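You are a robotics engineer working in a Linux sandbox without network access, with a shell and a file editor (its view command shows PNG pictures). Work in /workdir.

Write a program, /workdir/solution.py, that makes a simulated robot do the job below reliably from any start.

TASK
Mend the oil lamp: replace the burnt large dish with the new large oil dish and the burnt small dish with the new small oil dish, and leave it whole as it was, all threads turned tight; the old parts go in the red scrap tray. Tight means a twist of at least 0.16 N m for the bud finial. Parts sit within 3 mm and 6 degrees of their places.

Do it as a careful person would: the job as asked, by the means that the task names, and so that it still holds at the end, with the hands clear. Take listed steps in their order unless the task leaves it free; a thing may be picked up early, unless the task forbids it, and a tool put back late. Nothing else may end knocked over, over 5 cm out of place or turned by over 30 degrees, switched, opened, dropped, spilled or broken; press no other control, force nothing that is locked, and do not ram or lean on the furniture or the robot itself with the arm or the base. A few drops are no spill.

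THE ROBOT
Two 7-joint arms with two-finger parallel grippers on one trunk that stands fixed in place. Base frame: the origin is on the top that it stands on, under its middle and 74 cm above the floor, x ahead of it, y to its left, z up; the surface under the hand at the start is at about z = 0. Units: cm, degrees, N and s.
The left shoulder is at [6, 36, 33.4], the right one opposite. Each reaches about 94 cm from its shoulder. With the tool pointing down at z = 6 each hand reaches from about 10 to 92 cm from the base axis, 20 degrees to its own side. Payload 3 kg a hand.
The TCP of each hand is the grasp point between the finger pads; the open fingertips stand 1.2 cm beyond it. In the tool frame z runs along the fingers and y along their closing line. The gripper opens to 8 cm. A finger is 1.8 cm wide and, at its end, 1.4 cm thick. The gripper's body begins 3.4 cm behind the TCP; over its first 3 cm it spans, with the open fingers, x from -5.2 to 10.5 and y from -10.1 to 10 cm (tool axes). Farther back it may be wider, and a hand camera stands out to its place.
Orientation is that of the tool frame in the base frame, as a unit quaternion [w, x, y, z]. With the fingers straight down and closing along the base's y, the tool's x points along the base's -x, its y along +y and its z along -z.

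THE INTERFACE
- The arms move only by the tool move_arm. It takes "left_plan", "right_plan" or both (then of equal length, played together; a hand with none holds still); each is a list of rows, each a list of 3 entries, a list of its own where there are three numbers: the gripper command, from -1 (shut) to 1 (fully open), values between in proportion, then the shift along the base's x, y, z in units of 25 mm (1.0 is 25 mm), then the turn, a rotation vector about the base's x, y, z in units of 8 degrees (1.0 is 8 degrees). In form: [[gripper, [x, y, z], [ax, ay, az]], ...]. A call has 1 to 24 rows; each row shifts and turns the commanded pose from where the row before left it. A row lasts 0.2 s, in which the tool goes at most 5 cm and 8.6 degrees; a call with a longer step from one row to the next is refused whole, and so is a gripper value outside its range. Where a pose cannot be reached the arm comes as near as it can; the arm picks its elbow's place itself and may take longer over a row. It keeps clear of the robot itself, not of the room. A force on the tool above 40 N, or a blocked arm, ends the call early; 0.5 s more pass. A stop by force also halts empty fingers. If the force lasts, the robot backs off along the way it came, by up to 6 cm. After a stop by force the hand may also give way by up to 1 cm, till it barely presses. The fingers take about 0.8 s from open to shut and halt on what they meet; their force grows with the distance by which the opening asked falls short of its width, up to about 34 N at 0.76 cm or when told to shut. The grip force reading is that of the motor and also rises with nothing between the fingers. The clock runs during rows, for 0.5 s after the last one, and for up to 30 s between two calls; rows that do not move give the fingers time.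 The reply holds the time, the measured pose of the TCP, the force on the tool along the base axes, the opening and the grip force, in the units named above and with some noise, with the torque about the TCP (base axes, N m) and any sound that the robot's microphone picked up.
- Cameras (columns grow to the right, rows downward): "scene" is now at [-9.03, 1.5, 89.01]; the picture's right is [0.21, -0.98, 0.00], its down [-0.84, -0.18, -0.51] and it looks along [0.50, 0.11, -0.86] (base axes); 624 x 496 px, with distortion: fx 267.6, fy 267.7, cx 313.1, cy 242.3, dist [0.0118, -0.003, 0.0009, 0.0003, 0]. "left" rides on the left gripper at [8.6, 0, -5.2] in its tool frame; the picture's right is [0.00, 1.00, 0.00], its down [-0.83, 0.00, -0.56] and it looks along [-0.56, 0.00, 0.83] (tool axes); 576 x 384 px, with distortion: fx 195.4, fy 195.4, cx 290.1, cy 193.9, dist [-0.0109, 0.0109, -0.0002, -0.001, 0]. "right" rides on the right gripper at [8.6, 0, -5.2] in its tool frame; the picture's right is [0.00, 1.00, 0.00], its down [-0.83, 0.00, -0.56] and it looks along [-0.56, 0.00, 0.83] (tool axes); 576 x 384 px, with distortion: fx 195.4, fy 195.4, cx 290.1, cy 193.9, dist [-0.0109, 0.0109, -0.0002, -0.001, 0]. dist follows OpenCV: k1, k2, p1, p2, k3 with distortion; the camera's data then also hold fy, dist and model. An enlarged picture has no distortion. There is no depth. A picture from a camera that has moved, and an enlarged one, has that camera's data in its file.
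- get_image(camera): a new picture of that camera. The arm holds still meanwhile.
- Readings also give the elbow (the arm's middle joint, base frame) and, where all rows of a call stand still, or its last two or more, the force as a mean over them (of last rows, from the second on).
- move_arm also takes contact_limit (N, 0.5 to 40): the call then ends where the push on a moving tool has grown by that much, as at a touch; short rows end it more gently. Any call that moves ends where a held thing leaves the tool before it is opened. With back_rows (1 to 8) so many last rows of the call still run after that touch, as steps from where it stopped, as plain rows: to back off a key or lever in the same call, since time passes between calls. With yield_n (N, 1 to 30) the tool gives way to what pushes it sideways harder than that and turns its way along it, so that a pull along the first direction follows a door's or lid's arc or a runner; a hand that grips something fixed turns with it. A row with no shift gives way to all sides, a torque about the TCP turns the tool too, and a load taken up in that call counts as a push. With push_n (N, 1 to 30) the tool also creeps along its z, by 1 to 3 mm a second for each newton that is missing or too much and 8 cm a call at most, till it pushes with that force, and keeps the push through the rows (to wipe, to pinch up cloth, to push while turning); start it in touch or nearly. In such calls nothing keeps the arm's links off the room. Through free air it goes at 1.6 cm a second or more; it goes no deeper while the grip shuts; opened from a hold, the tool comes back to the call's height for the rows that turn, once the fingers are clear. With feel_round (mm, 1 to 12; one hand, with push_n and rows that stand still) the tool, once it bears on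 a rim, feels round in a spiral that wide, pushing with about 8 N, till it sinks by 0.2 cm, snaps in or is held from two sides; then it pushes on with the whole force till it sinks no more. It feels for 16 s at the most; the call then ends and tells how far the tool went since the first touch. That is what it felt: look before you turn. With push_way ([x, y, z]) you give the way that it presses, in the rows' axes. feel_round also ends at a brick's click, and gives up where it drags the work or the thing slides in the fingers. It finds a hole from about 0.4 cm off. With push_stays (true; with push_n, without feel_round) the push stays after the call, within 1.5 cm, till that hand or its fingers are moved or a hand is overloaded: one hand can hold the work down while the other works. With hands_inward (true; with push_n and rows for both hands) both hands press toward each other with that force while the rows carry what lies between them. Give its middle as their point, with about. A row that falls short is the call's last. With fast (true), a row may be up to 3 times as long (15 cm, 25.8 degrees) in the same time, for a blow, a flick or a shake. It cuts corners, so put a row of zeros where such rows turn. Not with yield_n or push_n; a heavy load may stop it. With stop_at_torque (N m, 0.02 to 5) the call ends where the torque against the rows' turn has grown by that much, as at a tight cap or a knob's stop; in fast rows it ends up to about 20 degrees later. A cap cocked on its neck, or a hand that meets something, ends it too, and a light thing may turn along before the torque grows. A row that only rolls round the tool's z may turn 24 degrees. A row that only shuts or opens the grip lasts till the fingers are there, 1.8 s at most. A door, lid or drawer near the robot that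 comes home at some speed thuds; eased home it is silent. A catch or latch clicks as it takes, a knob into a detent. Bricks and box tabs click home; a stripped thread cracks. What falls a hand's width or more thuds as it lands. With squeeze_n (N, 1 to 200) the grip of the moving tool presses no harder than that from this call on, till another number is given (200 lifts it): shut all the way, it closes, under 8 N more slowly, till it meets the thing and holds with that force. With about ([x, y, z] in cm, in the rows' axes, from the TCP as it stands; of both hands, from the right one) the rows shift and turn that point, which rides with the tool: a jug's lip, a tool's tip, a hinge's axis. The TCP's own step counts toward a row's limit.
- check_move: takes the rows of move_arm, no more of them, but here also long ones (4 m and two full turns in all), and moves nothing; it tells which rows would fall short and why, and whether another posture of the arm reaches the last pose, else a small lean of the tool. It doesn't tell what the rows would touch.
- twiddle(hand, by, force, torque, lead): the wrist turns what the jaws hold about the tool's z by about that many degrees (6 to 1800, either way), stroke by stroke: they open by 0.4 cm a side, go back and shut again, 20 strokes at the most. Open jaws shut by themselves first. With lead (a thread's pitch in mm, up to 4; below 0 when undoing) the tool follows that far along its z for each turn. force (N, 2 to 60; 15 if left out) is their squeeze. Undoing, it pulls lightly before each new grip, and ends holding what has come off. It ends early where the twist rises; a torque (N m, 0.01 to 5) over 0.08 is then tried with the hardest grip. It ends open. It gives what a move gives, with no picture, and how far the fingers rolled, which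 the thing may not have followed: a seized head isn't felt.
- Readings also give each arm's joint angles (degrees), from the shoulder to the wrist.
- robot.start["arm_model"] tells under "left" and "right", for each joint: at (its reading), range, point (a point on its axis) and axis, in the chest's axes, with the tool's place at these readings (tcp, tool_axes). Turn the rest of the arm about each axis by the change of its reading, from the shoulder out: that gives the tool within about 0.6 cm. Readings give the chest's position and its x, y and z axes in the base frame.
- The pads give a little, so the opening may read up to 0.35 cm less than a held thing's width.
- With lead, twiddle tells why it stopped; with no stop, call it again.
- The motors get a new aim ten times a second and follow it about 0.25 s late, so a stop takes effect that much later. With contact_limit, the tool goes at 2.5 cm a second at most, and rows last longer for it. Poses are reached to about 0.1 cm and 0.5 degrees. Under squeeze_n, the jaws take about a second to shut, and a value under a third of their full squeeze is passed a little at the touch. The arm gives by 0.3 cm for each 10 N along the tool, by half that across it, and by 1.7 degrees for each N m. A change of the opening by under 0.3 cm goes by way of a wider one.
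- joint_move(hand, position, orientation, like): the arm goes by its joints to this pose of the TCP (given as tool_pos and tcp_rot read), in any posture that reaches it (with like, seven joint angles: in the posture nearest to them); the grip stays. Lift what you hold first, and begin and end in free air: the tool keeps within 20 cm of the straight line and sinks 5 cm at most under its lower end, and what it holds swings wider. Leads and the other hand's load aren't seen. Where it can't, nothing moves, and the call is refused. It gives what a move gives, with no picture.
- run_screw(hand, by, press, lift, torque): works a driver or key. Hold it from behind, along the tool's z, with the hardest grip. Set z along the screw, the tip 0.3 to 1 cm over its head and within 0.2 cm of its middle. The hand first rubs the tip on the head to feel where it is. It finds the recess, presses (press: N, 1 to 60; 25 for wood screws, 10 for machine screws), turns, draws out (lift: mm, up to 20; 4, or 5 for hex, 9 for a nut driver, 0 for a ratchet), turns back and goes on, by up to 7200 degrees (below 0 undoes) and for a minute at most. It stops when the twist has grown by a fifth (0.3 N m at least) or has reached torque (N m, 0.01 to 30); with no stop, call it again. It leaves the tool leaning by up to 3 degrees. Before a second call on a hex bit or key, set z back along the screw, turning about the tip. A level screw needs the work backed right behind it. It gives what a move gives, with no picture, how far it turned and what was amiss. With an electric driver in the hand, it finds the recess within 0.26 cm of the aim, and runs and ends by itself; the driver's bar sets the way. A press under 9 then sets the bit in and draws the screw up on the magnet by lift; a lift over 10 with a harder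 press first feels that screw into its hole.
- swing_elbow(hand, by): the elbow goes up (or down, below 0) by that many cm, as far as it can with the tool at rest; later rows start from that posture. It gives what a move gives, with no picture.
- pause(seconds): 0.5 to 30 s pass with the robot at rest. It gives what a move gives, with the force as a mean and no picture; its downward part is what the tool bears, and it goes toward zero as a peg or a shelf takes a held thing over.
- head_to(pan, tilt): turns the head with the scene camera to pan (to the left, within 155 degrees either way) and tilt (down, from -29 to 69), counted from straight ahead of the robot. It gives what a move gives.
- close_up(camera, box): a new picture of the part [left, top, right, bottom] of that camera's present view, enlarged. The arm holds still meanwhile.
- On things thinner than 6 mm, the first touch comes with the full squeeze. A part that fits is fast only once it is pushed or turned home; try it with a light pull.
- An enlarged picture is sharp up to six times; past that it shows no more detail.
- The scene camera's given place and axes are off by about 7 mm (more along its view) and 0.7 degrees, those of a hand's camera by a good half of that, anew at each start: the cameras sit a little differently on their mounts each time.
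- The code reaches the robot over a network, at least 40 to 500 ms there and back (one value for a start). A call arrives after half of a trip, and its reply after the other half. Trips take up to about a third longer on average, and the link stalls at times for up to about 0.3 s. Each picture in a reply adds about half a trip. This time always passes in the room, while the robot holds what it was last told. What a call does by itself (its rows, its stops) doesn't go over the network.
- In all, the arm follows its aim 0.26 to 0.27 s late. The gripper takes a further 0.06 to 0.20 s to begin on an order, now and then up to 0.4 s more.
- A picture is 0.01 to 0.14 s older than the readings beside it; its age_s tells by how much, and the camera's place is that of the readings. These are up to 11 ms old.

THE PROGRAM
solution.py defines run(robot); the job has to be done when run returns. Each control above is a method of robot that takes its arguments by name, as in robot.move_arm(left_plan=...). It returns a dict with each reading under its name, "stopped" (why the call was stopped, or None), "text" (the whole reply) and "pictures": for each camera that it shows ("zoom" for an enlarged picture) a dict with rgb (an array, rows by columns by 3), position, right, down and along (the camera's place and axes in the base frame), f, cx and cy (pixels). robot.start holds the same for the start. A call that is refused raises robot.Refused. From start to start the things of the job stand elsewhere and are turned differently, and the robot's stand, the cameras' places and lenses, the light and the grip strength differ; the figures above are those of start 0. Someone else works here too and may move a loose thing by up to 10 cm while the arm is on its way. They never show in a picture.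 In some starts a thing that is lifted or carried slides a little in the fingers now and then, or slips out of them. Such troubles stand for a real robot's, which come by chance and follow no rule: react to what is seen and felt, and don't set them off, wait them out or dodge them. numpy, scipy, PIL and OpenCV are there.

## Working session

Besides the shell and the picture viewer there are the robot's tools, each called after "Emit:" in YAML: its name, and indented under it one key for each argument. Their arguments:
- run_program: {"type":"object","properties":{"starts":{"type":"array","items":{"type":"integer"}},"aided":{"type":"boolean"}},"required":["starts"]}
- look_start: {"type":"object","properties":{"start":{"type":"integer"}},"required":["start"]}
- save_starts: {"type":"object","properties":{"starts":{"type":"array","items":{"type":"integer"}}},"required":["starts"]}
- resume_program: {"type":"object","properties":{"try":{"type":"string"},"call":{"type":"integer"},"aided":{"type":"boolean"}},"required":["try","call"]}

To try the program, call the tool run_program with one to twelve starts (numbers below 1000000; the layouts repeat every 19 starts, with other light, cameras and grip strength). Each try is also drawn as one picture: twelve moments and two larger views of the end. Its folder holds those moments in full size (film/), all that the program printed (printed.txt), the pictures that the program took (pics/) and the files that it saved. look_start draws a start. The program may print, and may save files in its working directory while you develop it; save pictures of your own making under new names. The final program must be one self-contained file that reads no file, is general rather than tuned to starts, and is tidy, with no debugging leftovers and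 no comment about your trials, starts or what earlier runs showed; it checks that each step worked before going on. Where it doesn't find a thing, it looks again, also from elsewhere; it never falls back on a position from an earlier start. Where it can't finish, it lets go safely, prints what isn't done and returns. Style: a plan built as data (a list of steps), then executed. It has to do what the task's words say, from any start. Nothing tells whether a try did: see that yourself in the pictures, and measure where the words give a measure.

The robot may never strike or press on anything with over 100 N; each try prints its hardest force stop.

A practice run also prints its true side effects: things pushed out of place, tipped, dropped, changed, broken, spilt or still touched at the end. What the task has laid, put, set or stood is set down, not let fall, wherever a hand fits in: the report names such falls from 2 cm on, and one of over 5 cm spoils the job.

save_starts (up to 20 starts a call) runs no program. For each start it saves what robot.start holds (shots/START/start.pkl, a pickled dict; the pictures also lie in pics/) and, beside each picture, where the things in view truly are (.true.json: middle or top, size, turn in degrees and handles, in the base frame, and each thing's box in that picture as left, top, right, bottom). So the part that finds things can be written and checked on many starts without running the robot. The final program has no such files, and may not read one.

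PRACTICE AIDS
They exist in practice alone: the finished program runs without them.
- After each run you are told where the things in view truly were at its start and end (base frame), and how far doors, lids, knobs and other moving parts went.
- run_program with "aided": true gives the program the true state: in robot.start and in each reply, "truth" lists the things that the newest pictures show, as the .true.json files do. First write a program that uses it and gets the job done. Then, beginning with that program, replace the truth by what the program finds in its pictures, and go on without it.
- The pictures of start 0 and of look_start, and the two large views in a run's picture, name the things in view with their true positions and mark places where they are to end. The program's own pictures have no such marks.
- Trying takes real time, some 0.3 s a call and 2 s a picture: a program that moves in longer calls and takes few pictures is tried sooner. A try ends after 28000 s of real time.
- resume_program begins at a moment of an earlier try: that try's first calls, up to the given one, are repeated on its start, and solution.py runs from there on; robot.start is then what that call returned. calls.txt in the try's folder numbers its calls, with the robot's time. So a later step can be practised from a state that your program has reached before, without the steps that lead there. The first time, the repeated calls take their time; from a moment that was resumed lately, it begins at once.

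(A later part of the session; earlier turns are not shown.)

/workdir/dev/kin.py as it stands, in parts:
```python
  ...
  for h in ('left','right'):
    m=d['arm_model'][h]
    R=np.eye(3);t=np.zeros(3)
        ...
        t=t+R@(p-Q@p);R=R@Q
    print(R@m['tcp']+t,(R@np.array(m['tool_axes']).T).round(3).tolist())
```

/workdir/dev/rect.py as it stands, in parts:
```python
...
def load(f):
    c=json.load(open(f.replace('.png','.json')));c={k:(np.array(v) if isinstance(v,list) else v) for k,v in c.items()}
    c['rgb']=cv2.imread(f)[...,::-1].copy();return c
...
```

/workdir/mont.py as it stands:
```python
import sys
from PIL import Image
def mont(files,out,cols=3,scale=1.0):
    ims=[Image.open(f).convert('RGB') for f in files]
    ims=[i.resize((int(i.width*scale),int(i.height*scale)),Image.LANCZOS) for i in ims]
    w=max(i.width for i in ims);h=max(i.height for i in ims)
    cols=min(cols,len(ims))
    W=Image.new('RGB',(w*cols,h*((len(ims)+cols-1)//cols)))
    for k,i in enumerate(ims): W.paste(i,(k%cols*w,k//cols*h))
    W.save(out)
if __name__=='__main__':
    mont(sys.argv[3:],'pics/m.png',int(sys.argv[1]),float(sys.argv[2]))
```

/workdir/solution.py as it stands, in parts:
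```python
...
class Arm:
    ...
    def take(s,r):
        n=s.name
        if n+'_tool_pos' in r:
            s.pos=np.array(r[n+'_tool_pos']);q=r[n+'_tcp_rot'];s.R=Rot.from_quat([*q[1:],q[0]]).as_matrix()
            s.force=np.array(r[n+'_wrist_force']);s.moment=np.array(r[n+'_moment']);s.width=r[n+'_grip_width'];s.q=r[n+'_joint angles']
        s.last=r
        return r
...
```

View /workdir/pics/m.png

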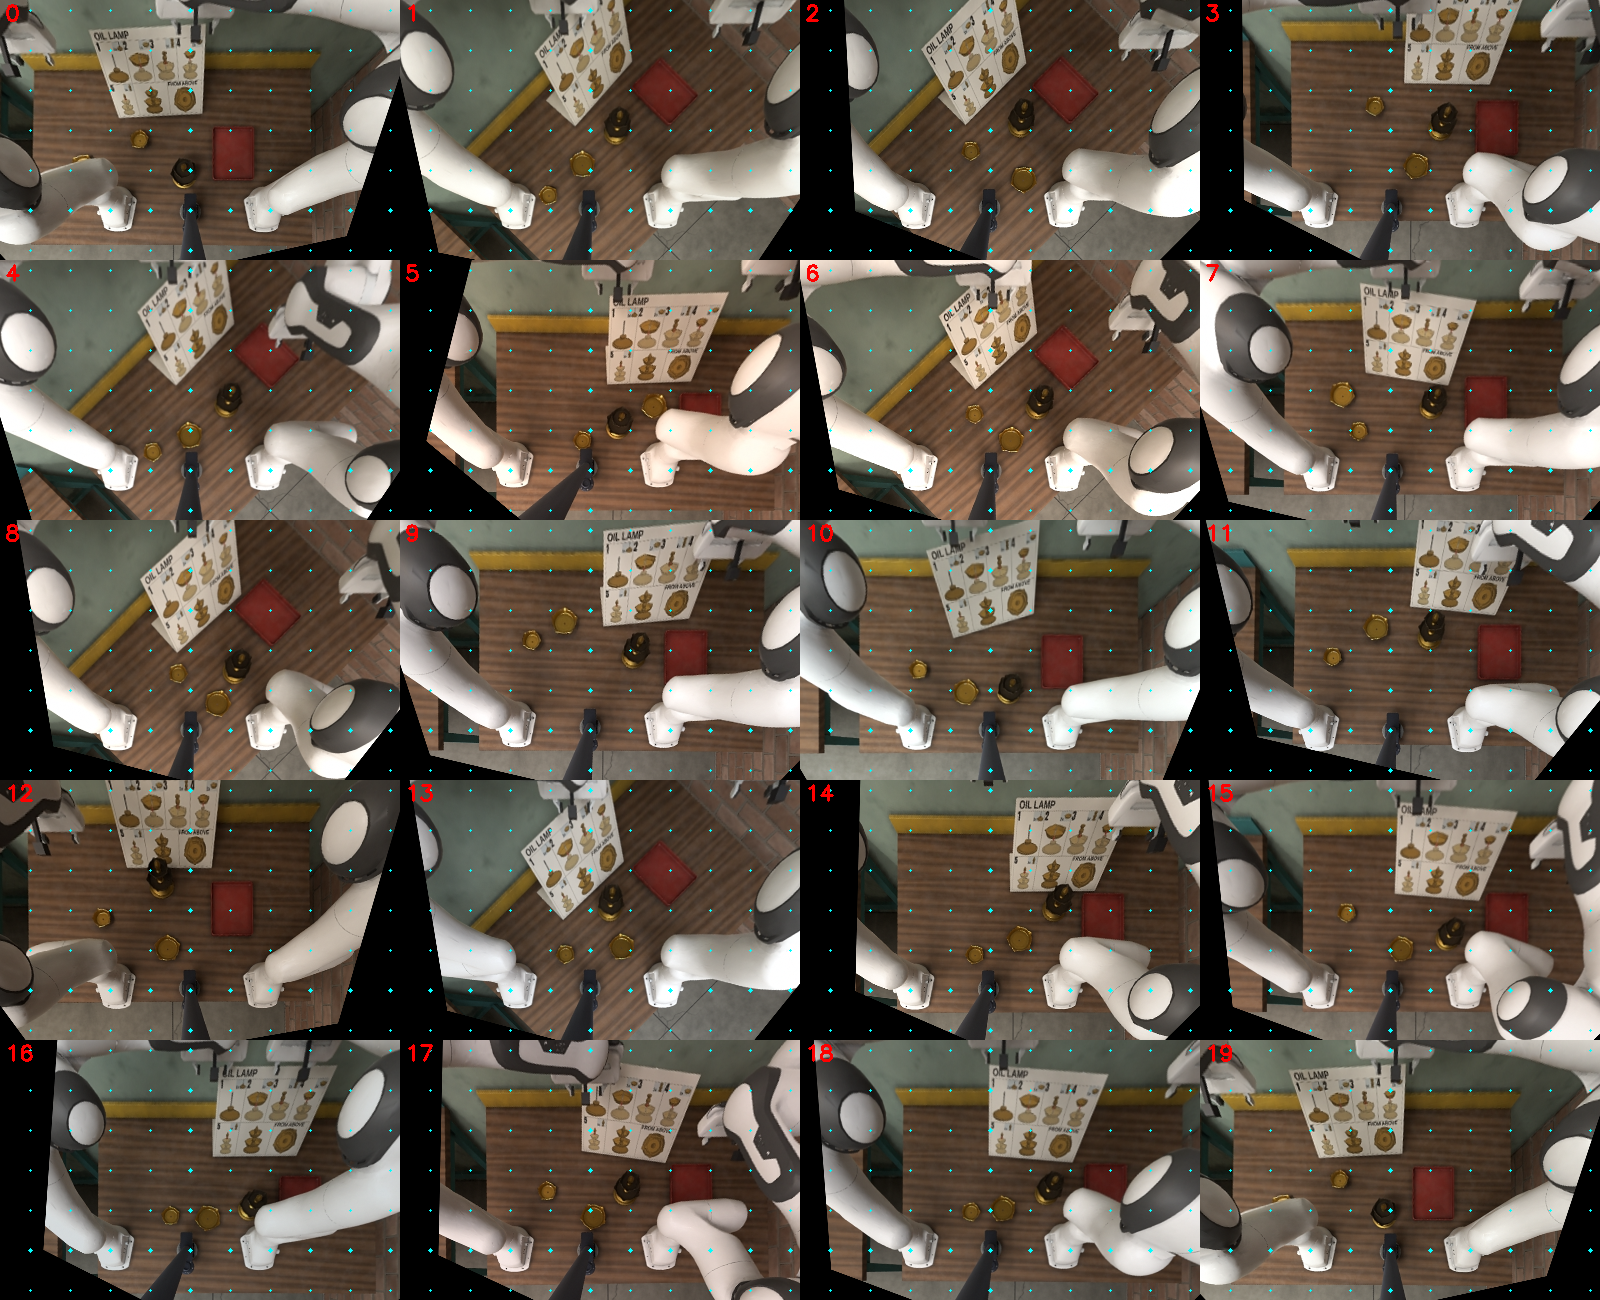

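```bash
cd /workdir; cat > dev/p1_base.py <<'E'
"""Mend the oil lamp: swap its two burnt dishes for the new ones and screw the finial tight.

Lengths are in cm and angles in degrees. A pose is a 4 x 4 matrix in the base frame. A thing's
own frame has its origin in the middle of its underside and z up its axis; a dish's x points
at one of its five spouts.
"""
from dataclasses import dataclass

import cv2
import numpy as np
from scipy import ndimage
from scipy.spatial.transform import Rotation


class Trouble(Exception):
    """Something did not work out as it should."""


# ---------------------------------------------------------------- geometry

X, Y, Z = np.eye(3)


def turn(axis, degrees):
    pose = np.eye(4)
    pose[:3, :3] = Rotation.from_rotvec(np.asarray(axis, float) * degrees, degrees=True).as_matrix()
    return pose


def shift(vector):
    pose = np.eye(4)
    pose[:len(vector), 3] = vector
    return pose


def upright(position, yaw=0.0):
    return shift(position) @ turn(Z, yaw)


def raised(pose, height):
    return shift(Z * height) @ pose


def inverse(pose):
    return np.linalg.inv(pose)


def carry(pose, points):
    """The points, given in the frame of a pose (or of a stack of poses), in the outer frame."""
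    return points @ np.swapaxes(pose[..., :3, :3], -1, -2) + pose[..., None, :3, 3]


def length(vectors):
    return np.linalg.norm(vectors, axis=-1)


def unit(vectors):
    return vectors / np.maximum(length(vectors), 1e-9)[..., None]


def wrap(degrees, period=360.0):
    return (degrees + period / 2) % period - period / 2


def bearing(vectors):
    return np.degrees(np.arctan2(vectors[..., 1], vectors[..., 0]))


def ring(radius, height, degrees):
    angles = np.radians(degrees)
    return np.stack(np.broadcast_arrays(radius * np.cos(angles), radius * np.sin(angles), height), -1)


def lean(pose):
    """How far the z axis of a pose is from pointing straight up."""
    return float(np.degrees(np.arccos(np.clip(pose[2, 2], -1, 1))))


def difference(start, end):
    """The shift and the rotation vector, in base axes, that lead from one pose to another."""
    rotation = Rotation.from_matrix(end[:3, :3] @ start[:3, :3].T)
    return end[:3, 3] - start[:3, 3], rotation.as_rotvec(degrees=True)


def nudged(pose, step, rotation):
    moved = turn(rotation, 1.0) @ pose
    moved[:3, 3] = pose[:3, 3] + step
    return moved


def line(start, end, pace=4.0, turn_pace=8.0):
    """Evenly spaced poses from just after start up to end."""
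    step, rotation = difference(start, end)
    count = max(1, int(np.ceil(max(length(step) / pace, length(rotation) / turn_pace))))
    return [nudged(start, step * k / count, rotation * k / count) for k in range(1, count + 1)]


FINGERS_DOWN = turn(Y, 180)

E
cat > dev/p2_motion.py <<'E'

# ---------------------------------------------------------------- the arms

# Balls (x, y, z, radius) in the tool frame that cover the hand, its camera and the wrist.
HAND_BALLS = np.array(
    [(x, y, -4.4, 1.0) for x in (-1.2, 1.2) for y in np.linspace(-9.2, 9.2, 15)]
    + [(0, y, -8.0, 3.2) for y in np.linspace(-7.2, 7.2, 7)]
    + [(-2.2, 0, -7.0, 3.2), (8.7, 0, -5.8, 2.4), (5.5, 0, -8.5, 2.5),
       (0, 0, -14.0, 7.0), (0, 0, -20.0, 6.5), (0, 0, -25.0, 6.0)])
FINGER_BALLS = np.array([(0, 0.7, z, 1.0) for z in (0.3, -1.0)] + [(0, 1.3, -2.4, 1.3)])
ROWS_PER_CALL = 24
NEAREST_REACH = 37.0


class Chain:
    """The kinematics of one arm, with its elbow up."""

    def __init__(self, model, chest):
        self.readings = np.array(model["at"])
        self.limits = np.array(model["range"])
        self.points = np.array(model["point"]) + chest
        self.axes = unit(np.array(model["axis"]))
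        self.tool = shift(np.array(model["tcp"]) + chest)
        self.tool[:3, :3] = np.array(model["tool_axes"]).T
        self.shoulder = self.points[0]
        self.sense = np.sign(self.axes[0, 2])

    def forward(self, angles):
        frame = np.tile(np.eye(4), (len(angles), 1, 1))
        points, axes = [], []
        for point, axis, change in zip(self.points, self.axes, (angles - self.readings).T):
            points.append(frame[:, :3, :3] @ point + frame[:, :3, 3])
            axes.append(frame[:, :3, :3] @ axis)
            joint = np.tile(np.eye(4), (len(angles), 1, 1))
            joint[:, :3, :3] = Rotation.from_rotvec(np.outer(change, axis), degrees=True).as_matrix()
            joint[:, :3, 3] = point - joint[:, :3, :3] @ point
            frame = frame @ joint
        return np.stack(points, 1), np.stack(axes, 1), frame @ self.tool

    def spin(self, poses):
        """The tool's turn about the vertical, counted so that it lies in the wrist's range."""
        plain = poses @ FINGERS_DOWN
        spin = np.degrees(np.arctan2(plain[..., 1, 0] - plain[..., 0, 1], plain[..., 0, 0] + plain[..., 1, 1]))
        wrist = poses[..., :3, 3] - 20.0 * poses[..., :3, 2]
        middle = bearing(wrist - self.shoulder) - self.sense * self.limits[6].mean()
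        return middle + wrap(spin - middle)

    def solve(self, poses):
        """For each pose: the joints' places, and by how many degrees it is inside the easy range."""
        heading = bearing(poses[:, :3, 3] - 20.0 * poses[:, :3, 2] - self.shoulder)
        angles = np.tile([0.0, 10.0, 0.0, 125.0, 0.0, 50.0, 0.0], (len(poses), 1))
        angles[:, 0] = self.sense * heading
        angles[:, 6] = self.sense * (heading - self.spin(poses))
        for _ in range(12):
            points, axes, tool = self.forward(angles)
            twist = Rotation.from_matrix(poses[:, :3, :3] @ np.swapaxes(tool[:, :3, :3], 1, 2)).as_rotvec()
            error = np.hstack([poses[:, :3, 3] - tool[:, :3, 3], 20 * twist])
            slope = np.concatenate([np.cross(axes, tool[:, None, :3, 3] - points), 20 * axes], 2)
            slope[:, 2] = 0
            normal = slope @ np.swapaxes(slope, 1, 2) + np.eye(7)
            change = np.degrees(np.linalg.solve(normal, slope @ error[..., None])[..., 0])
            angles += change / np.maximum(1, np.abs(change).max(1, keepdims=True) / 25)
        low = np.array([-120, -60, -90, 58, -85, 10, self.limits[6, 0] + 20])
        high = np.array([120, 85, 90, 167, 85, 150, self.limits[6, 1] - 20])
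        ease = np.minimum(angles - low, high - angles).min(1)
        return points, np.where(length(error) < 0.3, ease, -90.0)


def link_balls(points):
    """Balls that cover the upper arm and the forearm, from the joints' places."""
    parts = [(1, 2, 0.6, 8.0), (2, 3, 0.0, 8.0), (2, 3, 1.0, 10.5), (3, 4, 0.3, 9.0),
             (3, 4, 0.55, 9.0), (3, 4, 0.8, 9.5), (3, 4, 1.0, 9.5)]
    return np.stack([np.insert(points[:, a] + share * (points[:, b] - points[:, a]), 3, radius, 1)
                     for a, b, share, radius in parts], 1)


def placed_balls(poses, balls):
    centres = carry(poses, balls[:, :3])
    return np.concatenate([centres, np.broadcast_to(balls[:, 3:], centres.shape[:-1] + (1,))], -1)


def tool_balls(opening):
    finger = FINGER_BALLS + [0, opening / 2, 0, 0]
    return np.vstack([HAND_BALLS, finger, finger * [1, -1, 1, 1]])


class Arm:
    """One arm: its readings, the pose it was last told to take, and its plain moves."""

    def __init__(self, robot, name):
        self.robot, self.name = robot, name
        self.chain = Chain(robot.start["arm_model"][name], np.array(robot.start["chest position"]))
        self.read(robot.start)
        self.aim = self.pose
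        self.grip = float(np.clip(self.width / 4 - 1, -1, 1))
        self.load = None
        self.hold = None

    def read(self, reply):
        w, x, y, z = reply[self.name + "_tcp_rot"]
        self.pose = shift(reply[self.name + "_tool_pos"])
        self.pose[:3, :3] = Rotation.from_quat([x, y, z, w]).as_matrix()
        self.force = np.array(reply[self.name + "_wrist_force"])
        self.moment = np.array(reply[self.name + "_moment"])
        self.width = reply[self.name + "_grip_width"]
        self.angles = np.array(reply[self.name + "_joint angles"])
        return reply

    def balls(self):
        points = self.chain.forward(self.angles[None])[0]
        return np.vstack([link_balls(points)[0], placed_balls(self.pose, tool_balls(self.width))])

    def follow(self, poses, **options):
        """Go through the poses, one row each; return why the arm stopped early, or None."""
        for first in range(0, len(poses), ROWS_PER_CALL):
            rows = []
            for pose in poses[first:first + ROWS_PER_CALL]:
                step, rotation = difference(self.aim, pose)
                rows.append([self.grip, np.round(step / 2.5, 6).tolist(), np.round(rotation / 8, 6).tolist()])
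                self.aim = pose
            reply = self.read(self.robot.move_arm(**{self.name + "_plan": rows}, **options))
            if reply["stopped"] or "out of reach" in reply["text"]:
                self.aim = self.pose
                return reply["stopped"] or "out of reach"
        return None

    def go(self, pose, pace=3.0, **options):
        return self.follow(line(self.aim, pose, pace), **options)

    def rest(self, rows=2):
        return self.follow([self.aim] * rows)

    def settle(self, pose, within=0.025):
        """Trim the commanded pose until the measured one is the pose asked for."""
        for _ in range(4):
            step, rotation = difference(self.pose, pose)
            if length(step) < within and length(rotation) < 12 * within:
                break
            self.follow(line(self.aim, nudged(self.aim, step, rotation)) + [nudged(self.aim, step, rotation)])

    def set_jaws(self, opening, **options):
        self.grip = float(np.clip(opening / 4 - 1, -1, 1))
        return self.follow([self.aim], **options)

E
cat > dev/x_common.py <<'E'
np.set_printoptions(suppress=True,precision=2,linewidth=200)
def truth(r): return {t['name']:t for t in r['truth']}
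def brief(r,*names):
    t=truth(r);print('   TRUE',{k:(v['centre'],v['yaw'],v['tilt']) for k,v in t.items() if 'centre' in v and any(n in k for n in names)})
def hub(t):
    k=.33 if 'large' in t['name'] else .22 if 'small' in t['name'] else 0
    c=np.array(t['centre'])-ring(k,0,t['yaw']-90);c[2]=t['foot_top_z'][0];return upright(c,t['yaw']-90)
def show(A,tag='',st=None):
    d,w=difference(A.aim,A.pose)
    print(tag,A.pose[:3,3],'err',d,w.round(1),'F',A.force,'M',A.moment,'w',A.width,A.angles.round().astype(int),(st or '')[:70])
def rimg(r,h,az,side,tilt=25):
    return turn(Z,az)@shift([r,0,h])@turn(Y,tilt)@turn(Z,90*side)@FINGERS_DOWN
def sweep(A,goal):
    s0,s1=A.chain.spin(A.aim),A.chain.spin(goal)
    a=A.aim@turn(Z,s0);b=goal@turn(Z,s1);d,w=difference(a,b)
    n=int(max(length(d)/4,(length(w)+abs(s1-s0))/8))+1
    P=[nudged(a,d*k/n,w*k/n)@turn(Z,-(s0+(s1-s0)*k/n)) for k in range(1,n+1)]
    e=A.chain.solve(np.array(P))[1]
    assert e[2:].min(initial=0)>-8,e
    st=A.follow(P+[goal]);assert not st,st
def zoom(A,p,radius):
    c=carry(A.pose,np.array([[8.6,0,-5.2]]))[0]; M=A.pose[:3,:3]@np.array([[0,1,0],[-.8274,0,-.5617],[-.5617,0,.8274]]).T
    v=M.T@(np.array(p)-c)
    u=195.4*v[:2]/v[2]+[290,194]
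    h=min(192,max(32,195.4*radius/v[2]));w=h*1.5
    u=np.clip(u,[w,h],[576-w,384-h])
    return A.robot.close_up(camera=A.name,box=[int(u[0]-w),int(u[1]-h),int(u[0]+w),int(u[1]+h)])
E
cat > dev/e1.py <<'E'
def run(robot):
    A=Arm(robot,'right');A.grip=-1.0
    T=truth(robot.get_image(camera='scene'))
    p=hub(T['oil lamp foot'])[:3,3]
    def st(c,r,*n): brief(zoom(A,c,r),*n)
    def D(q,s): return upright(q,s)@FINGERS_DOWN
    sweep(A,D(p+Z*20,180))
    sweep(A,D([30,-55,20],45));sweep(A,D([32,-60,4],45))
    show(A,'touch',A.go(raised(A.aim,-1.5),.15,contact_limit=2));st(A.pose[:3,3]-Z,5,'finial')
    A.set_jaws(4);A.go(raised(A.aim,4));st(A.pose[:3,3]-Z*4,5,'finial');A.go(raised(A.aim,13))
    c=hub(T['burnt small dish'])
    G=rimg(4.15,2.0,108,-1)
    A.set_jaws(1.4)
    sweep(A,c@G@shift([0,0,-6]));A.go(c@G);A.rest();show(A,'at');A.settle(c@G);show(A,'settled');st(c[:3,3]+Z,7,'burnt small')
    A.set_jaws(0,squeeze_n=200);show(A,'shut');st(c[:3,3]+Z,7,'burnt small')
    show(A,'up',A.go(raised(A.aim,4),.5));st(c[:3,3]+Z*5,7,'burnt small','foot')
    g=upright([52,-41,0.4],-108-45)@G
    sweep(A,raised(g,14));A.go(raised(g,1));show(A,'touch',A.go(raised(g,-.5),.15,contact_limit=2))
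    A.set_jaws(1.4);A.go(A.aim@shift([0,0,-3]));st([52,-41,1],7,'burnt small','tray');A.go(raised(A.aim,13))
    A.set_jaws(4.5);sweep(A,D(p+Z*15,80));A.settle(D(p+Z*15,80));st(p+Z*8,5,'stem')
    A.go(raised(A.aim,-6.6));A.set_jaws(0);show(A,'stem');st(p+Z*8,5,'stem')
    show(A,'up',A.go(raised(A.aim,9),1));st(p+Z*15,6,'stem','foot')
E
cat dev/p1_base.py dev/p2_motion.py dev/x_common.py dev/e1.py > solution.py; python3 - <<'E'
import pickle,time
from solution import *
class R: start=pickle.load(open('shots/1/start.pkl','rb'))
for n in ('left','right'):
    A=Arm(R,n);t=time.time();print(A.chain.solve(np.array([A.pose]*100))[1][:1],time.time()-t,A.chain.spin(A.pose))
c=upright([37.8,-13.3,10.3],-142)
print(A.chain.solve(np.array([c@rimg(4.15,2,36+72*k,s) for s in (1,-1) for k in range(5)]))[1])
print(A.chain.solve(np.array([upright([52,-41,0.4],-108-45)@rimg(4.15,2,108,s) for s in (1,-1)]))[1])
E
```

```text
[48.93] 0.009935855865478516 0.0
[32.89] 0.0066356658935546875 7.105427357601002e-15
[ -0.11  22.16  35.01  20.54  -6.51 -20.88 -47.02  10.26  20.54  -6.51]
[39.64 -9.47]
```

```bash
cd /workdir; sed -i 's/G=rimg(4.15,2.0,108,-1)/G=rimg(4.15,2.0,108,1)/; s/D(\[30,-55,20\],45));sweep(A,D(\[32,-60,4\],45))/D([38,-25,20],65));sweep(A,D([30,12,20],65));sweep(A,D([30,12,4],65))/' dev/e1.py; sed -i "s/    sweep(A,D(p+Z\*20,180))/    L=Arm(robot,'left');sweep(L,D([30,20,40],-20));sweep(L,D([36,30,50],-20)) if 0 else None\n    sweep(A,D(p+Z*20,180))/" dev/e1.py
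sed -i "/L=Arm(robot,'left')/d; s/\[30,12,20\]/[18,-6,20]/; s/\[30,12,4\]/[16,-5,4]/; s/D(\[38,-25,20\],65)/D([32,-9,20],100)/; s/,65))/,110))/g" dev/e1.py; sed -i 's/\[18,-6,20\]/[33,-2,20]/; s/\[16,-5,4\]/[33,1,4]/' dev/e1.py; grep -n sweep dev/e1.py | head -3; cat dev/p1_base.py dev/p2_motion.py dev/x_common.py dev/e1.py > solution.py
```

```text
7:    sweep(A,D(p+Z*20,180))
8:    sweep(A,D([32,-9,20],100));sweep(A,D([33,-2,20],110));sweep(A,D([33,1,4],110))
14:    sweep(A,c@G@shift([0,0,-6]));A.go(c@G);A.rest();show(A,'at');A.settle(c@G);show(A,'settled');st(c[:3,3]+Z,7,'burnt small')
```

Emit:
resume_program:
  try: "005_start1"
  call: 16
  aided: true

```text
start 1: the program ran to its end; ended at 250 s after 42 calls; force stops 0; side effects: ol stem is still touched; picture: runs/007_start1/film.png
truly, at the start (base frame, cm): oil lamp foot middle [37.8, -13.3, 5.7], turned -52.0 degrees; large oil dish middle [22.0, 3.3, 1.0], turned 88.0 degrees; lamp stem middle [37.8, -13.3, 7.5], turned -52.0 degrees; small oil dish middle [7.0, 20.0, 1.0], turned 108.0 degrees; bud finial middle [37.8, -13.3, 13.5], turned -52.0 degrees; burnt large dish middle [37.6, -13.5, 5.4], turned -52.0 degrees; burnt small dish middle [37.6, -13.4, 11.3], turned -52.0 degrees; scrap top [56.6, -36.8, 0.4], turned -45.0 degrees; leaflet middle [63.0, -0.1, 13.3], turned -42.0 degrees; red scrap tray middle [56.6, -36.8, 1.1], turned -45.0 degrees
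truly, at the end (base frame, cm): oil lamp foot middle [37.8, -13.3, 5.7], turned -52.0 degrees; large oil dish middle [22.0, 3.3, 1.0], turned 88.0 degrees; lamp stem middle [37.8, -13.3, 16.6], turned -53.0 degrees; small oil dish middle [7.0, 20.0, 1.0], turned 108.0 degrees; bud finial middle [33.1, 0.9, 2.9], turned 16.0 degrees; burnt large dish middle [37.5, -13.6, 5.4], turned -53.0 degrees; burnt small dish middle [34.1, -4.3, 1.0], turned -52.0 degrees; leaflet middle [63.0, -0.1, 13.3], turned -42.0 degrees; red scrap tray middle [57.2, -37.3, 1.1], turned -45.0 degrees
touch [33.03  1.02  3.17] err [0. 0. 0.] [0. 0. 0.] F [-0.3  0.7 -0.4] M [-0.01  0.   -0.03] w 2.47 [ 32  25  17 142 -26  16 -37] stopped in row 7 (right hand): the force on the tool changed by as muc
   TRUE {'bud finial': ([33.1, 1.0, 2.9], 16.0, 1)}
   TRUE {'bud finial': ([33.1, 0.9, 2.9], 16.0, 0)}
at [ 41.32 -15.72  12.3 ] err [ 0.11 -0.03  0.  ] [-0.1  0.2  0.2] F [-0.8 -0.4 -0.6] M [-0.02 -0.03  0.  ] w 1.37 [  8   7  16 145  27  46 -54] 
settled [ 41.22 -15.71  12.3 ] err [ 0.06 -0.01  0.05] [-0.3 -0.2  0.1] F [-0.8  0.7 -0.6] M [ 0.03  0.02 -0.01] w 1.37 [  8   6  16 145  27  45 -54] 
   TRUE {'burnt small dish': ([37.3, -9.8, 9.6], -25.0, 46)}
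shut [ 41.21 -15.71  12.29] err [ 0.05 -0.01  0.04] [-0.4 -0.1  0.1] F [0.9 0.  0.5] M [0.02 0.02 0.03] w 0.0 [  8   6  16 145  27  45 -54] 
   TRUE {'burnt small dish': ([37.3, -9.8, 9.6], -25.0, 46)}
up [ 41.14 -15.7   16.27] err [-0.02 -0.    0.02] [-0.3 -0.2  0.1] F [0.8 0.  0. ] M [ 0.02  0.   -0.01] w 0.0 [  8   0  16 145  26  52 -52] 
   TRUE {'oil lamp foot': ([37.8, -13.3, 5.7], -52.0, 0), 'burnt small dish': ([37.3, -9.8, 9.6], -25.0, 46)}
touch [ 54.95 -44.     2.08] err [0. 0. 0.] [0. 0. 0.] F [ 0.6 -1.1  0.8] M [ 0.03 -0.01  0.01] w 0.0 [-12  34  -1 119  18  50 -72] stopped in row 11 (right hand): the force on the tool changed by as mu
   TRUE {'burnt small dish': ([37.3, -9.8, 9.6], -25.0, 46), 'red scrap tray': ([57.2, -37.3, 1.1], -45.0, 0)}
   TRUE {'lamp stem': ([37.8, -13.4, 7.5], -52.0, 0)}
stem [ 37.78 -13.34   8.4 ] err [-0.06  0.01 -0.  ] [-0.1 -0.1  0.1] F [-0.9  0.3  0.6] M [0.04 0.   0.  ] w 2.79 [ 11   7  22 157 -10  16 -37] 
   TRUE {'lamp stem': ([37.8, -13.4, 7.5], -53.0, 0)}
up [ 37.78 -13.28  17.46] err [-0.06  0.07  0.06] [-0.1 -0.1  0.1] F [ 0.6  0.  -1.7] M [ 0.04 -0.02  0.01] w 2.79 [ 12 -11  25 157   8  33 -50] 
   TRUE {'oil lamp foot': ([37.8, -13.3, 5.7], -52.0, 0), 'lamp stem': ([37.8, -13.3, 16.6], -53.0, 0)}
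```

```bash
cd /workdir; D=$(ls -d runs/* | tail -1); python3 mont.py 3 1.1 $(ls $D/pics/*zoom.png)
```

```text
(no output)
```

View /workdir/pics/m.png

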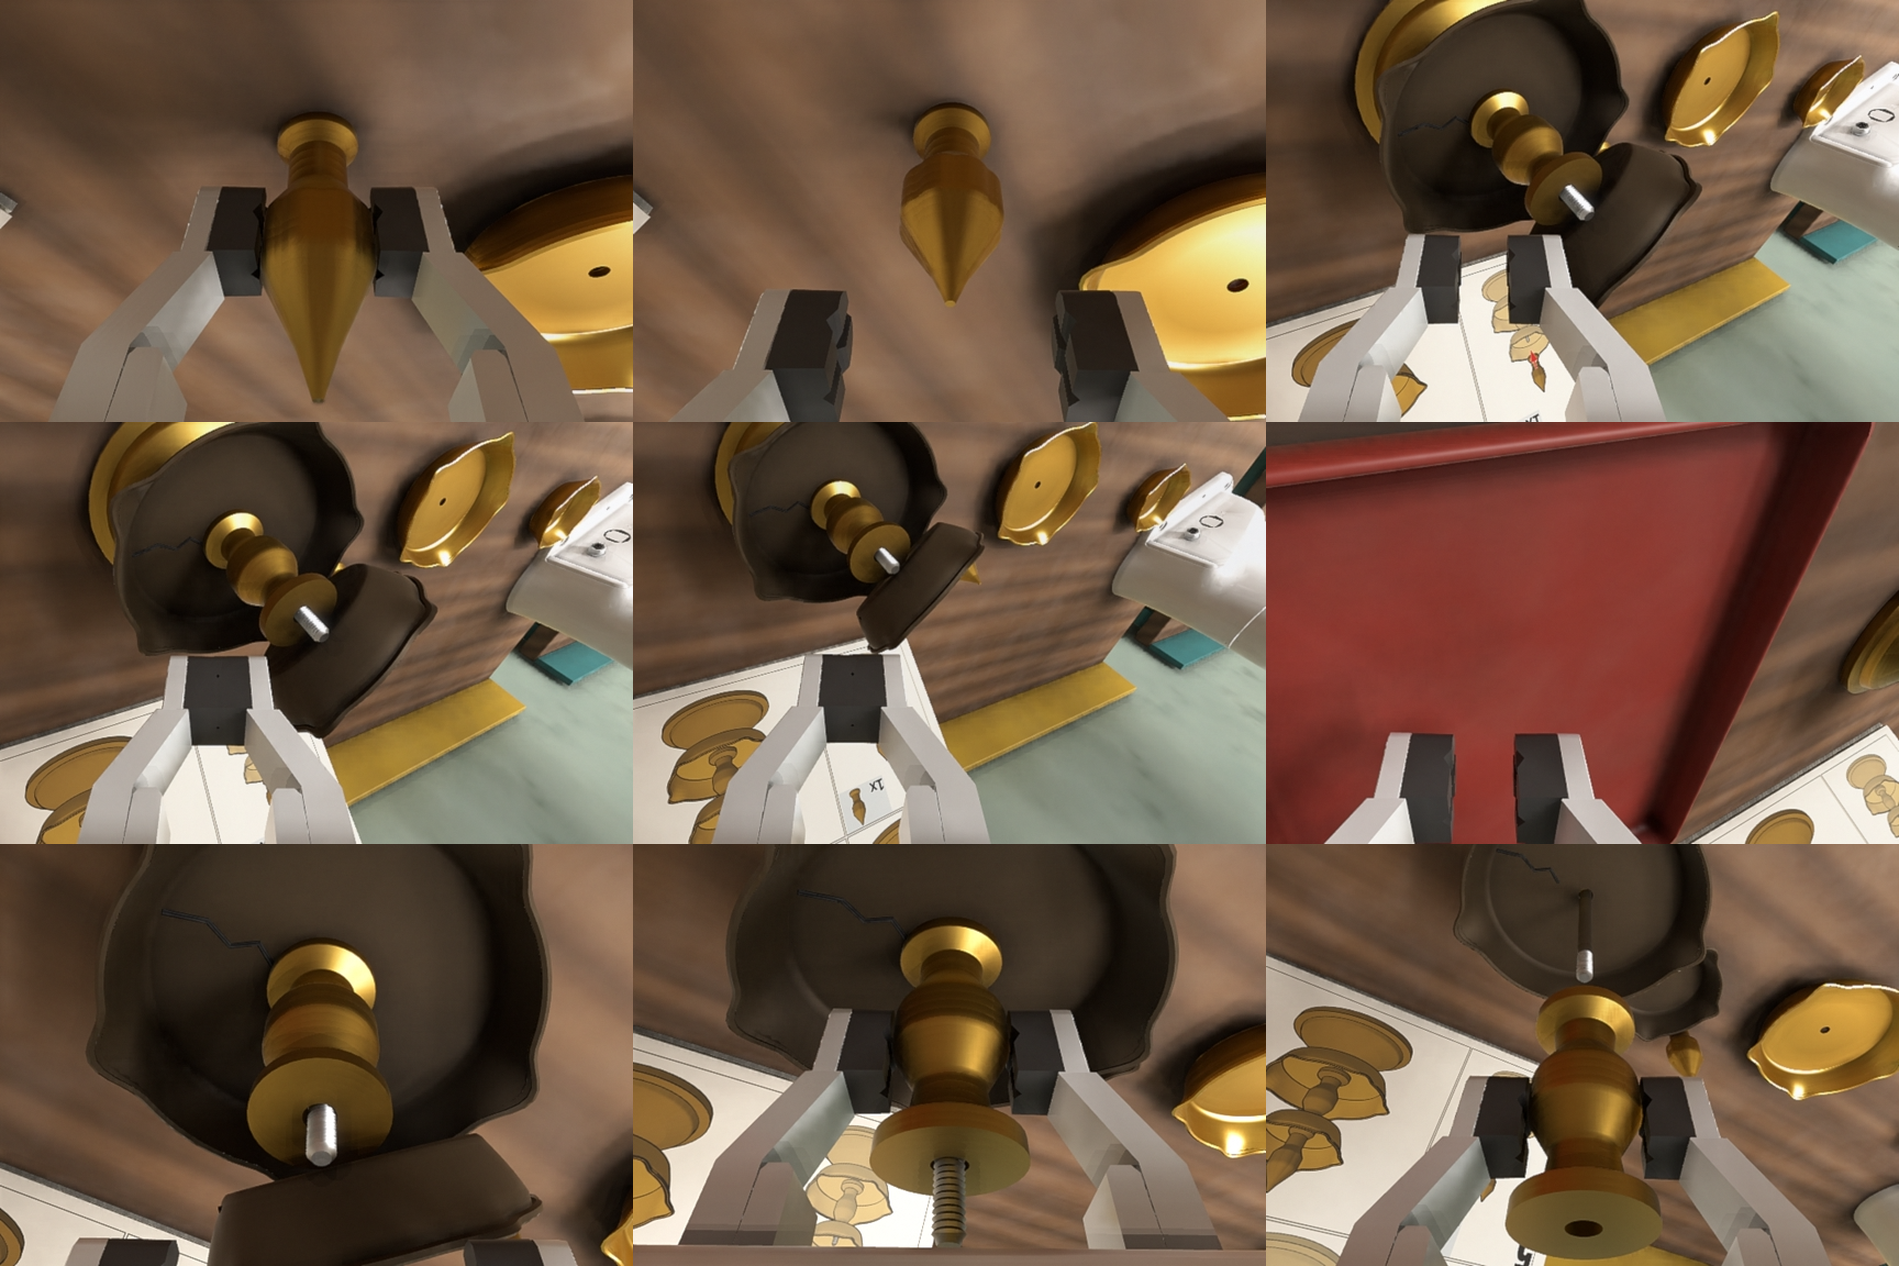

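```bash
cd /workdir; D=runs/007_start1; cat $D/calls.txt | tr '\n' ';'; ls $D/film; python3 mont.py 4 0.7 $(ls $D/film/* | sed -n 3,6p)
```

```text
1 1.9 s move_arm;2 4.5 s move_arm;3 5.6 s pause;4 6.7 s pause;5 7.8 s pause;6 9.0 s move_arm;7 10.3 s move_arm;8 11.1 s move_arm;9 11.9 s move_arm;10 77.7 s twiddle;11 77.8 s get_image;12 151.9 s twiddle;13 152.0 s get_image;14 196.2 s twiddle;15 196.3 s get_image;16 198.2 s move_arm;17 198.3 s get_image;18 200.5 s move_arm;19 203.6 s move_arm;20 204.9 s move_arm;21 206.8 s move_arm;22 208.9 s move_arm;23 209.0 s close_up;24 210.1 s move_arm;25 211.2 s move_arm;26 211.3 s close_up;27 213.0 s move_arm;28 214.2 s move_arm;29 217.0 s move_arm;30 218.1 s move_arm;31 219.1 s move_arm;32 220.1 s move_arm;33 221.2 s move_arm;34 222.2 s move_arm;35 223.2 s move_arm;36 223.3 s close_up;37 224.4 s move_arm;38 224.5 s close_up;39 226.8 s move_arm;40 226.9 s close_up;41 229.4 s move_arm;42 231.1 s move_arm;43 234.0 s move_arm;44 235.1 s move_arm;45 235.9 s move_arm;46 236.0 s close_up;47 237.7 s move_arm;48 238.9 s move_arm;49 241.8 s move_arm;50 242.8 s move_arm;51 243.8 s move_arm;52 244.9 s move_arm;53 245.0 s close_up;54 246.3 s move_arm;55 247.6 s move_arm;56 247.7 s close_up;57 250.2 s move_arm;58 250.3 s close_up;00_196s.png
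01_198s.png
02_198s.png
03_209s.png
04_209s.png
05_220s.png
06_220s.png
07_234s.png
08_234s.png
09_248s.png
10_248s.png
11_250s.png
```

View /workdir/pics/m.png

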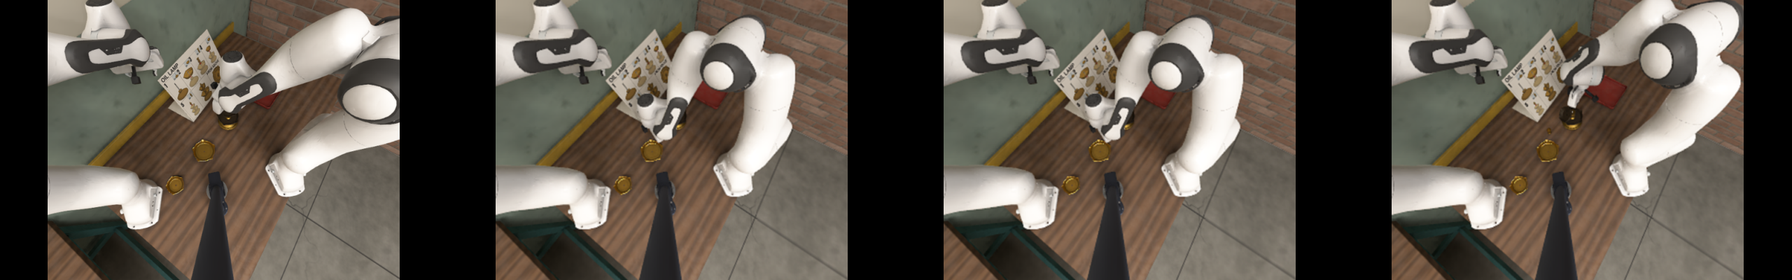

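```bash
cd /workdir; cat > dev/e1.py <<'E'
def run(robot):
    A=Arm(robot,'right');A.grip=-1.0
    T=truth(robot.get_image(camera='scene'))
    p=hub(T['oil lamp foot'])[:3,3]
    def st(c,r,*n): brief(zoom(A,c,r),*n)
    def D(q,s): return upright(q,s)@FINGERS_DOWN
    sweep(A,D(p+Z*20,180))
    sweep(A,D([38,-36,20],90));A.go(D([40,-38,4],90))
    A.go(raised(A.aim,-1.5),.15,contact_limit=2)
    A.set_jaws(4);A.go(raised(A.aim,17))
    c=hub(T['burnt small dish'])
    G=rimg(4.15,2.0,108,1)
    A.set_jaws(1.4)
    sweep(A,c@G@shift([0,0,-6]));A.go(c@G);A.rest();A.settle(c@G);show(A,'settled');st(c[:3,3]+Z,5,'burnt small')
    A.set_jaws(0,squeeze_n=200);show(A,'shut');st(c[:3,3]+Z,5,'burnt small')
    show(A,'up',A.go(raised(A.aim,4),.5));st(c[:3,3]+Z*5,5,'burnt small','foot')
    g=upright([52,-41,0.4],-108-45)@G
    sweep(A,raised(g,14));A.go(raised(g,1));show(A,'touch',A.go(raised(g,-.5),.15,contact_limit=2))
    A.set_jaws(1.4);A.go(A.aim@shift([0,0,-3]));st([52,-41,1],7,'burnt small','tray');A.go(raised(A.aim,13))
    A.set_jaws(4.5);sweep(A,D(p+Z*15,80));A.settle(D(p+Z*15,80))
    A.go(raised(A.aim,-6.7));A.set_jaws(0);show(A,'stem')
    show(A,'up',A.go(raised(A.aim,9),1))
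    sweep(A,D([20,-8,18],120));A.go(D([19,-7,4.2],120));show(A,'touch',A.go(raised(A.aim,-1.5),.15,contact_limit=2))
    A.set_jaws(4.5);A.go(raised(A.aim,15));A.set_jaws(1.4)
    c=hub(T['burnt large dish'])
    G=rimg(5.8,2.0,108,1)
    sweep(A,raised(c@G,12));A.go(c@G@shift([0,0,-3]));A.go(c@G);A.rest();A.settle(c@G);show(A,'settled');st(c[:3,3]+Z,7,'burnt large','stem')
    A.set_jaws(0,squeeze_n=200);show(A,'shut');st(c[:3,3]+Z,7,'burnt large')
    show(A,'up',A.go(raised(A.aim,4),.5));st(c[:3,3]+Z*5,7,'burnt large','foot')
    show(A,'up',A.go(raised(A.aim,5),.5));st(c[:3,3]+Z*10,7,'burnt large','foot')
E
cat dev/p1_base.py dev/p2_motion.py dev/x_common.py dev/e1.py > solution.py
```

```text
(no output)
```

Emit:
resume_program:
  try: "005_start1"
  call: 16
  aided: true

```text
start 1: the program ran to its end; ended at 276 s after 57 calls; force stops 0; side effects: ol lower burnt is still touched; picture: runs/008_start1/film.png
truly, at the start (base frame, cm): oil lamp foot middle [37.8, -13.3, 5.7], turned -52.0 degrees; large oil dish middle [22.0, 3.3, 1.0], turned 88.0 degrees; lamp stem middle [37.8, -13.3, 7.5], turned -52.0 degrees; small oil dish middle [7.0, 20.0, 1.0], turned 108.0 degrees; bud finial middle [37.8, -13.3, 13.5], turned -52.0 degrees; burnt large dish middle [37.6, -13.5, 5.4], turned -52.0 degrees; burnt small dish middle [37.6, -13.4, 11.3], turned -52.0 degrees; scrap top [56.6, -36.8, 0.4], turned -45.0 degrees; leaflet middle [63.0, -0.1, 13.3], turned -42.0 degrees; red scrap tray middle [56.6, -36.8, 1.1], turned -45.0 degrees
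truly, at the end (base frame, cm): oil lamp foot middle [37.8, -13.3, 5.7], turned -52.0 degrees; large oil dish middle [22.0, 3.3, 1.0], turned 88.0 degrees; lamp stem middle [18.9, -7.0, 2.8], turned -12.0 degrees; small oil dish middle [7.0, 20.0, 1.0], turned 108.0 degrees; bud finial middle [38.7, -36.0, 1.2], turned 37.0 degrees; burnt large dish middle [37.7, -13.5, 14.4], turned -52.0 degrees; burnt small dish middle [51.8, -41.2, 1.4], turned -62.0 degrees; scrap top [56.6, -36.8, 0.4], turned -45.0 degrees; leaflet middle [63.0, -0.1, 13.3], turned -42.0 degrees; red scrap tray middle [56.6, -36.8, 1.1], turned -45.0 degrees
settled [ 41.25 -15.76  12.33] err [ 0.02 -0.12 -0.15] [ 0.1  0.3 -0.1] F [ 0.3  0.3 -0.8] M [-0.01 -0.02 -0.04] w 1.36 [  7   7  16 145  27  46 -54] 
   TRUE {'burnt small dish': ([37.6, -13.5, 11.3], -52.0, 0)}
shut [ 41.23 -15.75  12.29] err [ 0.   -0.11 -0.19] [ 0.   0.3 -0. ] F [-1.4 -0.5 -0.1] M [-0.04  0.   -0.03] w 0.38 [  7   7  16 145  27  46 -54] 
   TRUE {'burnt small dish': ([37.7, -13.6, 11.4], -51.0, 2)}
up [ 41.18 -15.71  16.34] err [-0.05 -0.07 -0.14] [ 0.1  0.2 -0.1] F [-1.  -0.2 -0.9] M [ 0.   -0.03  0.02] w 0.38 [  7   0  16 145  27  52 -53] 
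   TRUE {'oil lamp foot': ([37.8, -13.3, 5.7], -52.0, 0), 'burnt small dish': ([37.6, -13.5, 15.4], -51.0, 2)}
touch [ 54.95 -44.02   2.43] err [0. 0. 0.] [0. 0. 0.] F [ 0.4  0.  -0.2] M [-0.06  0.02  0.  ] w 0.38 [-12  34   0 119  17  50 -72] stopped in row 8 (right hand): the force on the tool changed by as muc
   TRUE {'burnt small dish': ([51.8, -41.2, 1.4], -62.0, 0), 'red scrap tray': ([56.6, -36.8, 1.1], -45.0, 0)}
stem [ 37.8  -13.43   8.29] err [-0.1  -0.06  0.03] [ 0.1 -0.1  0.1] F [0.1 0.  0.5] M [0.04 0.01 0.01] w 2.77 [ 10   8  23 157 -11  16 -37] 
up [ 37.74 -13.38  17.31] err [-0.16 -0.01  0.05] [ 0.1 -0.1  0.1] F [ 0.1  0.  -2.2] M [ 0.03 -0.01  0.01] w 2.77 [ 11 -11  26 157   9  33 -51] 
touch [18.93 -7.04  3.64] err [0. 0. 0.] [0. 0. 0.] F [ 0.1 -0.7 -2. ] M [ 0.02 -0.01  0.  ] w 2.77 [ 42  13  12 164 -48   4 -18] stopped in row 6 (right hand): the force on the tool changed by as muc
settled [ 42.64 -16.55   6.42] err [-0.02 -0.01 -0.01] [ 0.5 -0.   0. ] F [-0.4  0.3 -0.6] M [-0.01 -0.04 -0.02] w 1.34 [  2  18  20 142  24  38 -56] 
   TRUE {'lamp stem': ([18.9, -7.0, 2.8], -12.0, 0), 'burnt large dish': ([37.6, -13.5, 5.4], -52.0, 0)}
shut [ 42.64 -16.53   6.4 ] err [-0.02  0.01 -0.03] [-0.1 -0.1 -0. ] F [-0.9  1.1 -0.5] M [-0.04 -0.07 -0.02] w 0.37 [  2  18  20 142  24  38 -55] 
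   TRUE {'burnt large dish': ([37.6, -13.5, 5.5], -52.0, 2)}
up [ 42.63 -16.55  10.44] err [-0.03 -0.01  0.01] [-0.2 -0.1 -0.1] F [ 0.   0.3 -1.5] M [-0.01 -0.04 -0.01] w 0.37 [  2  11  20 143  24  44 -54] 
   TRUE {'oil lamp foot': ([37.8, -13.3, 5.7], -52.0, 0), 'burnt large dish': ([37.6, -13.5, 9.5], -52.0, 2)}
up [ 42.68 -16.54  15.43] err [ 0.02  0.   -0.  ] [-0.2 -0.1 -0. ] F [-0.1  0.5 -1.7] M [-0.06 -0.07 -0.02] w 0.37 [  1   3  20 143  24  51 -53] 
   TRUE {'oil lamp foot': ([37.8, -13.3, 5.7], -52.0, 0), 'burnt large dish': ([37.7, -13.5, 14.4], -52.0, 2)}
```

```bash
cd /workdir; D=$(ls -d runs/* | tail -1); python3 mont.py 3 1.1 $(ls $D/pics/*zoom.png)
```

```text
(no output)
```

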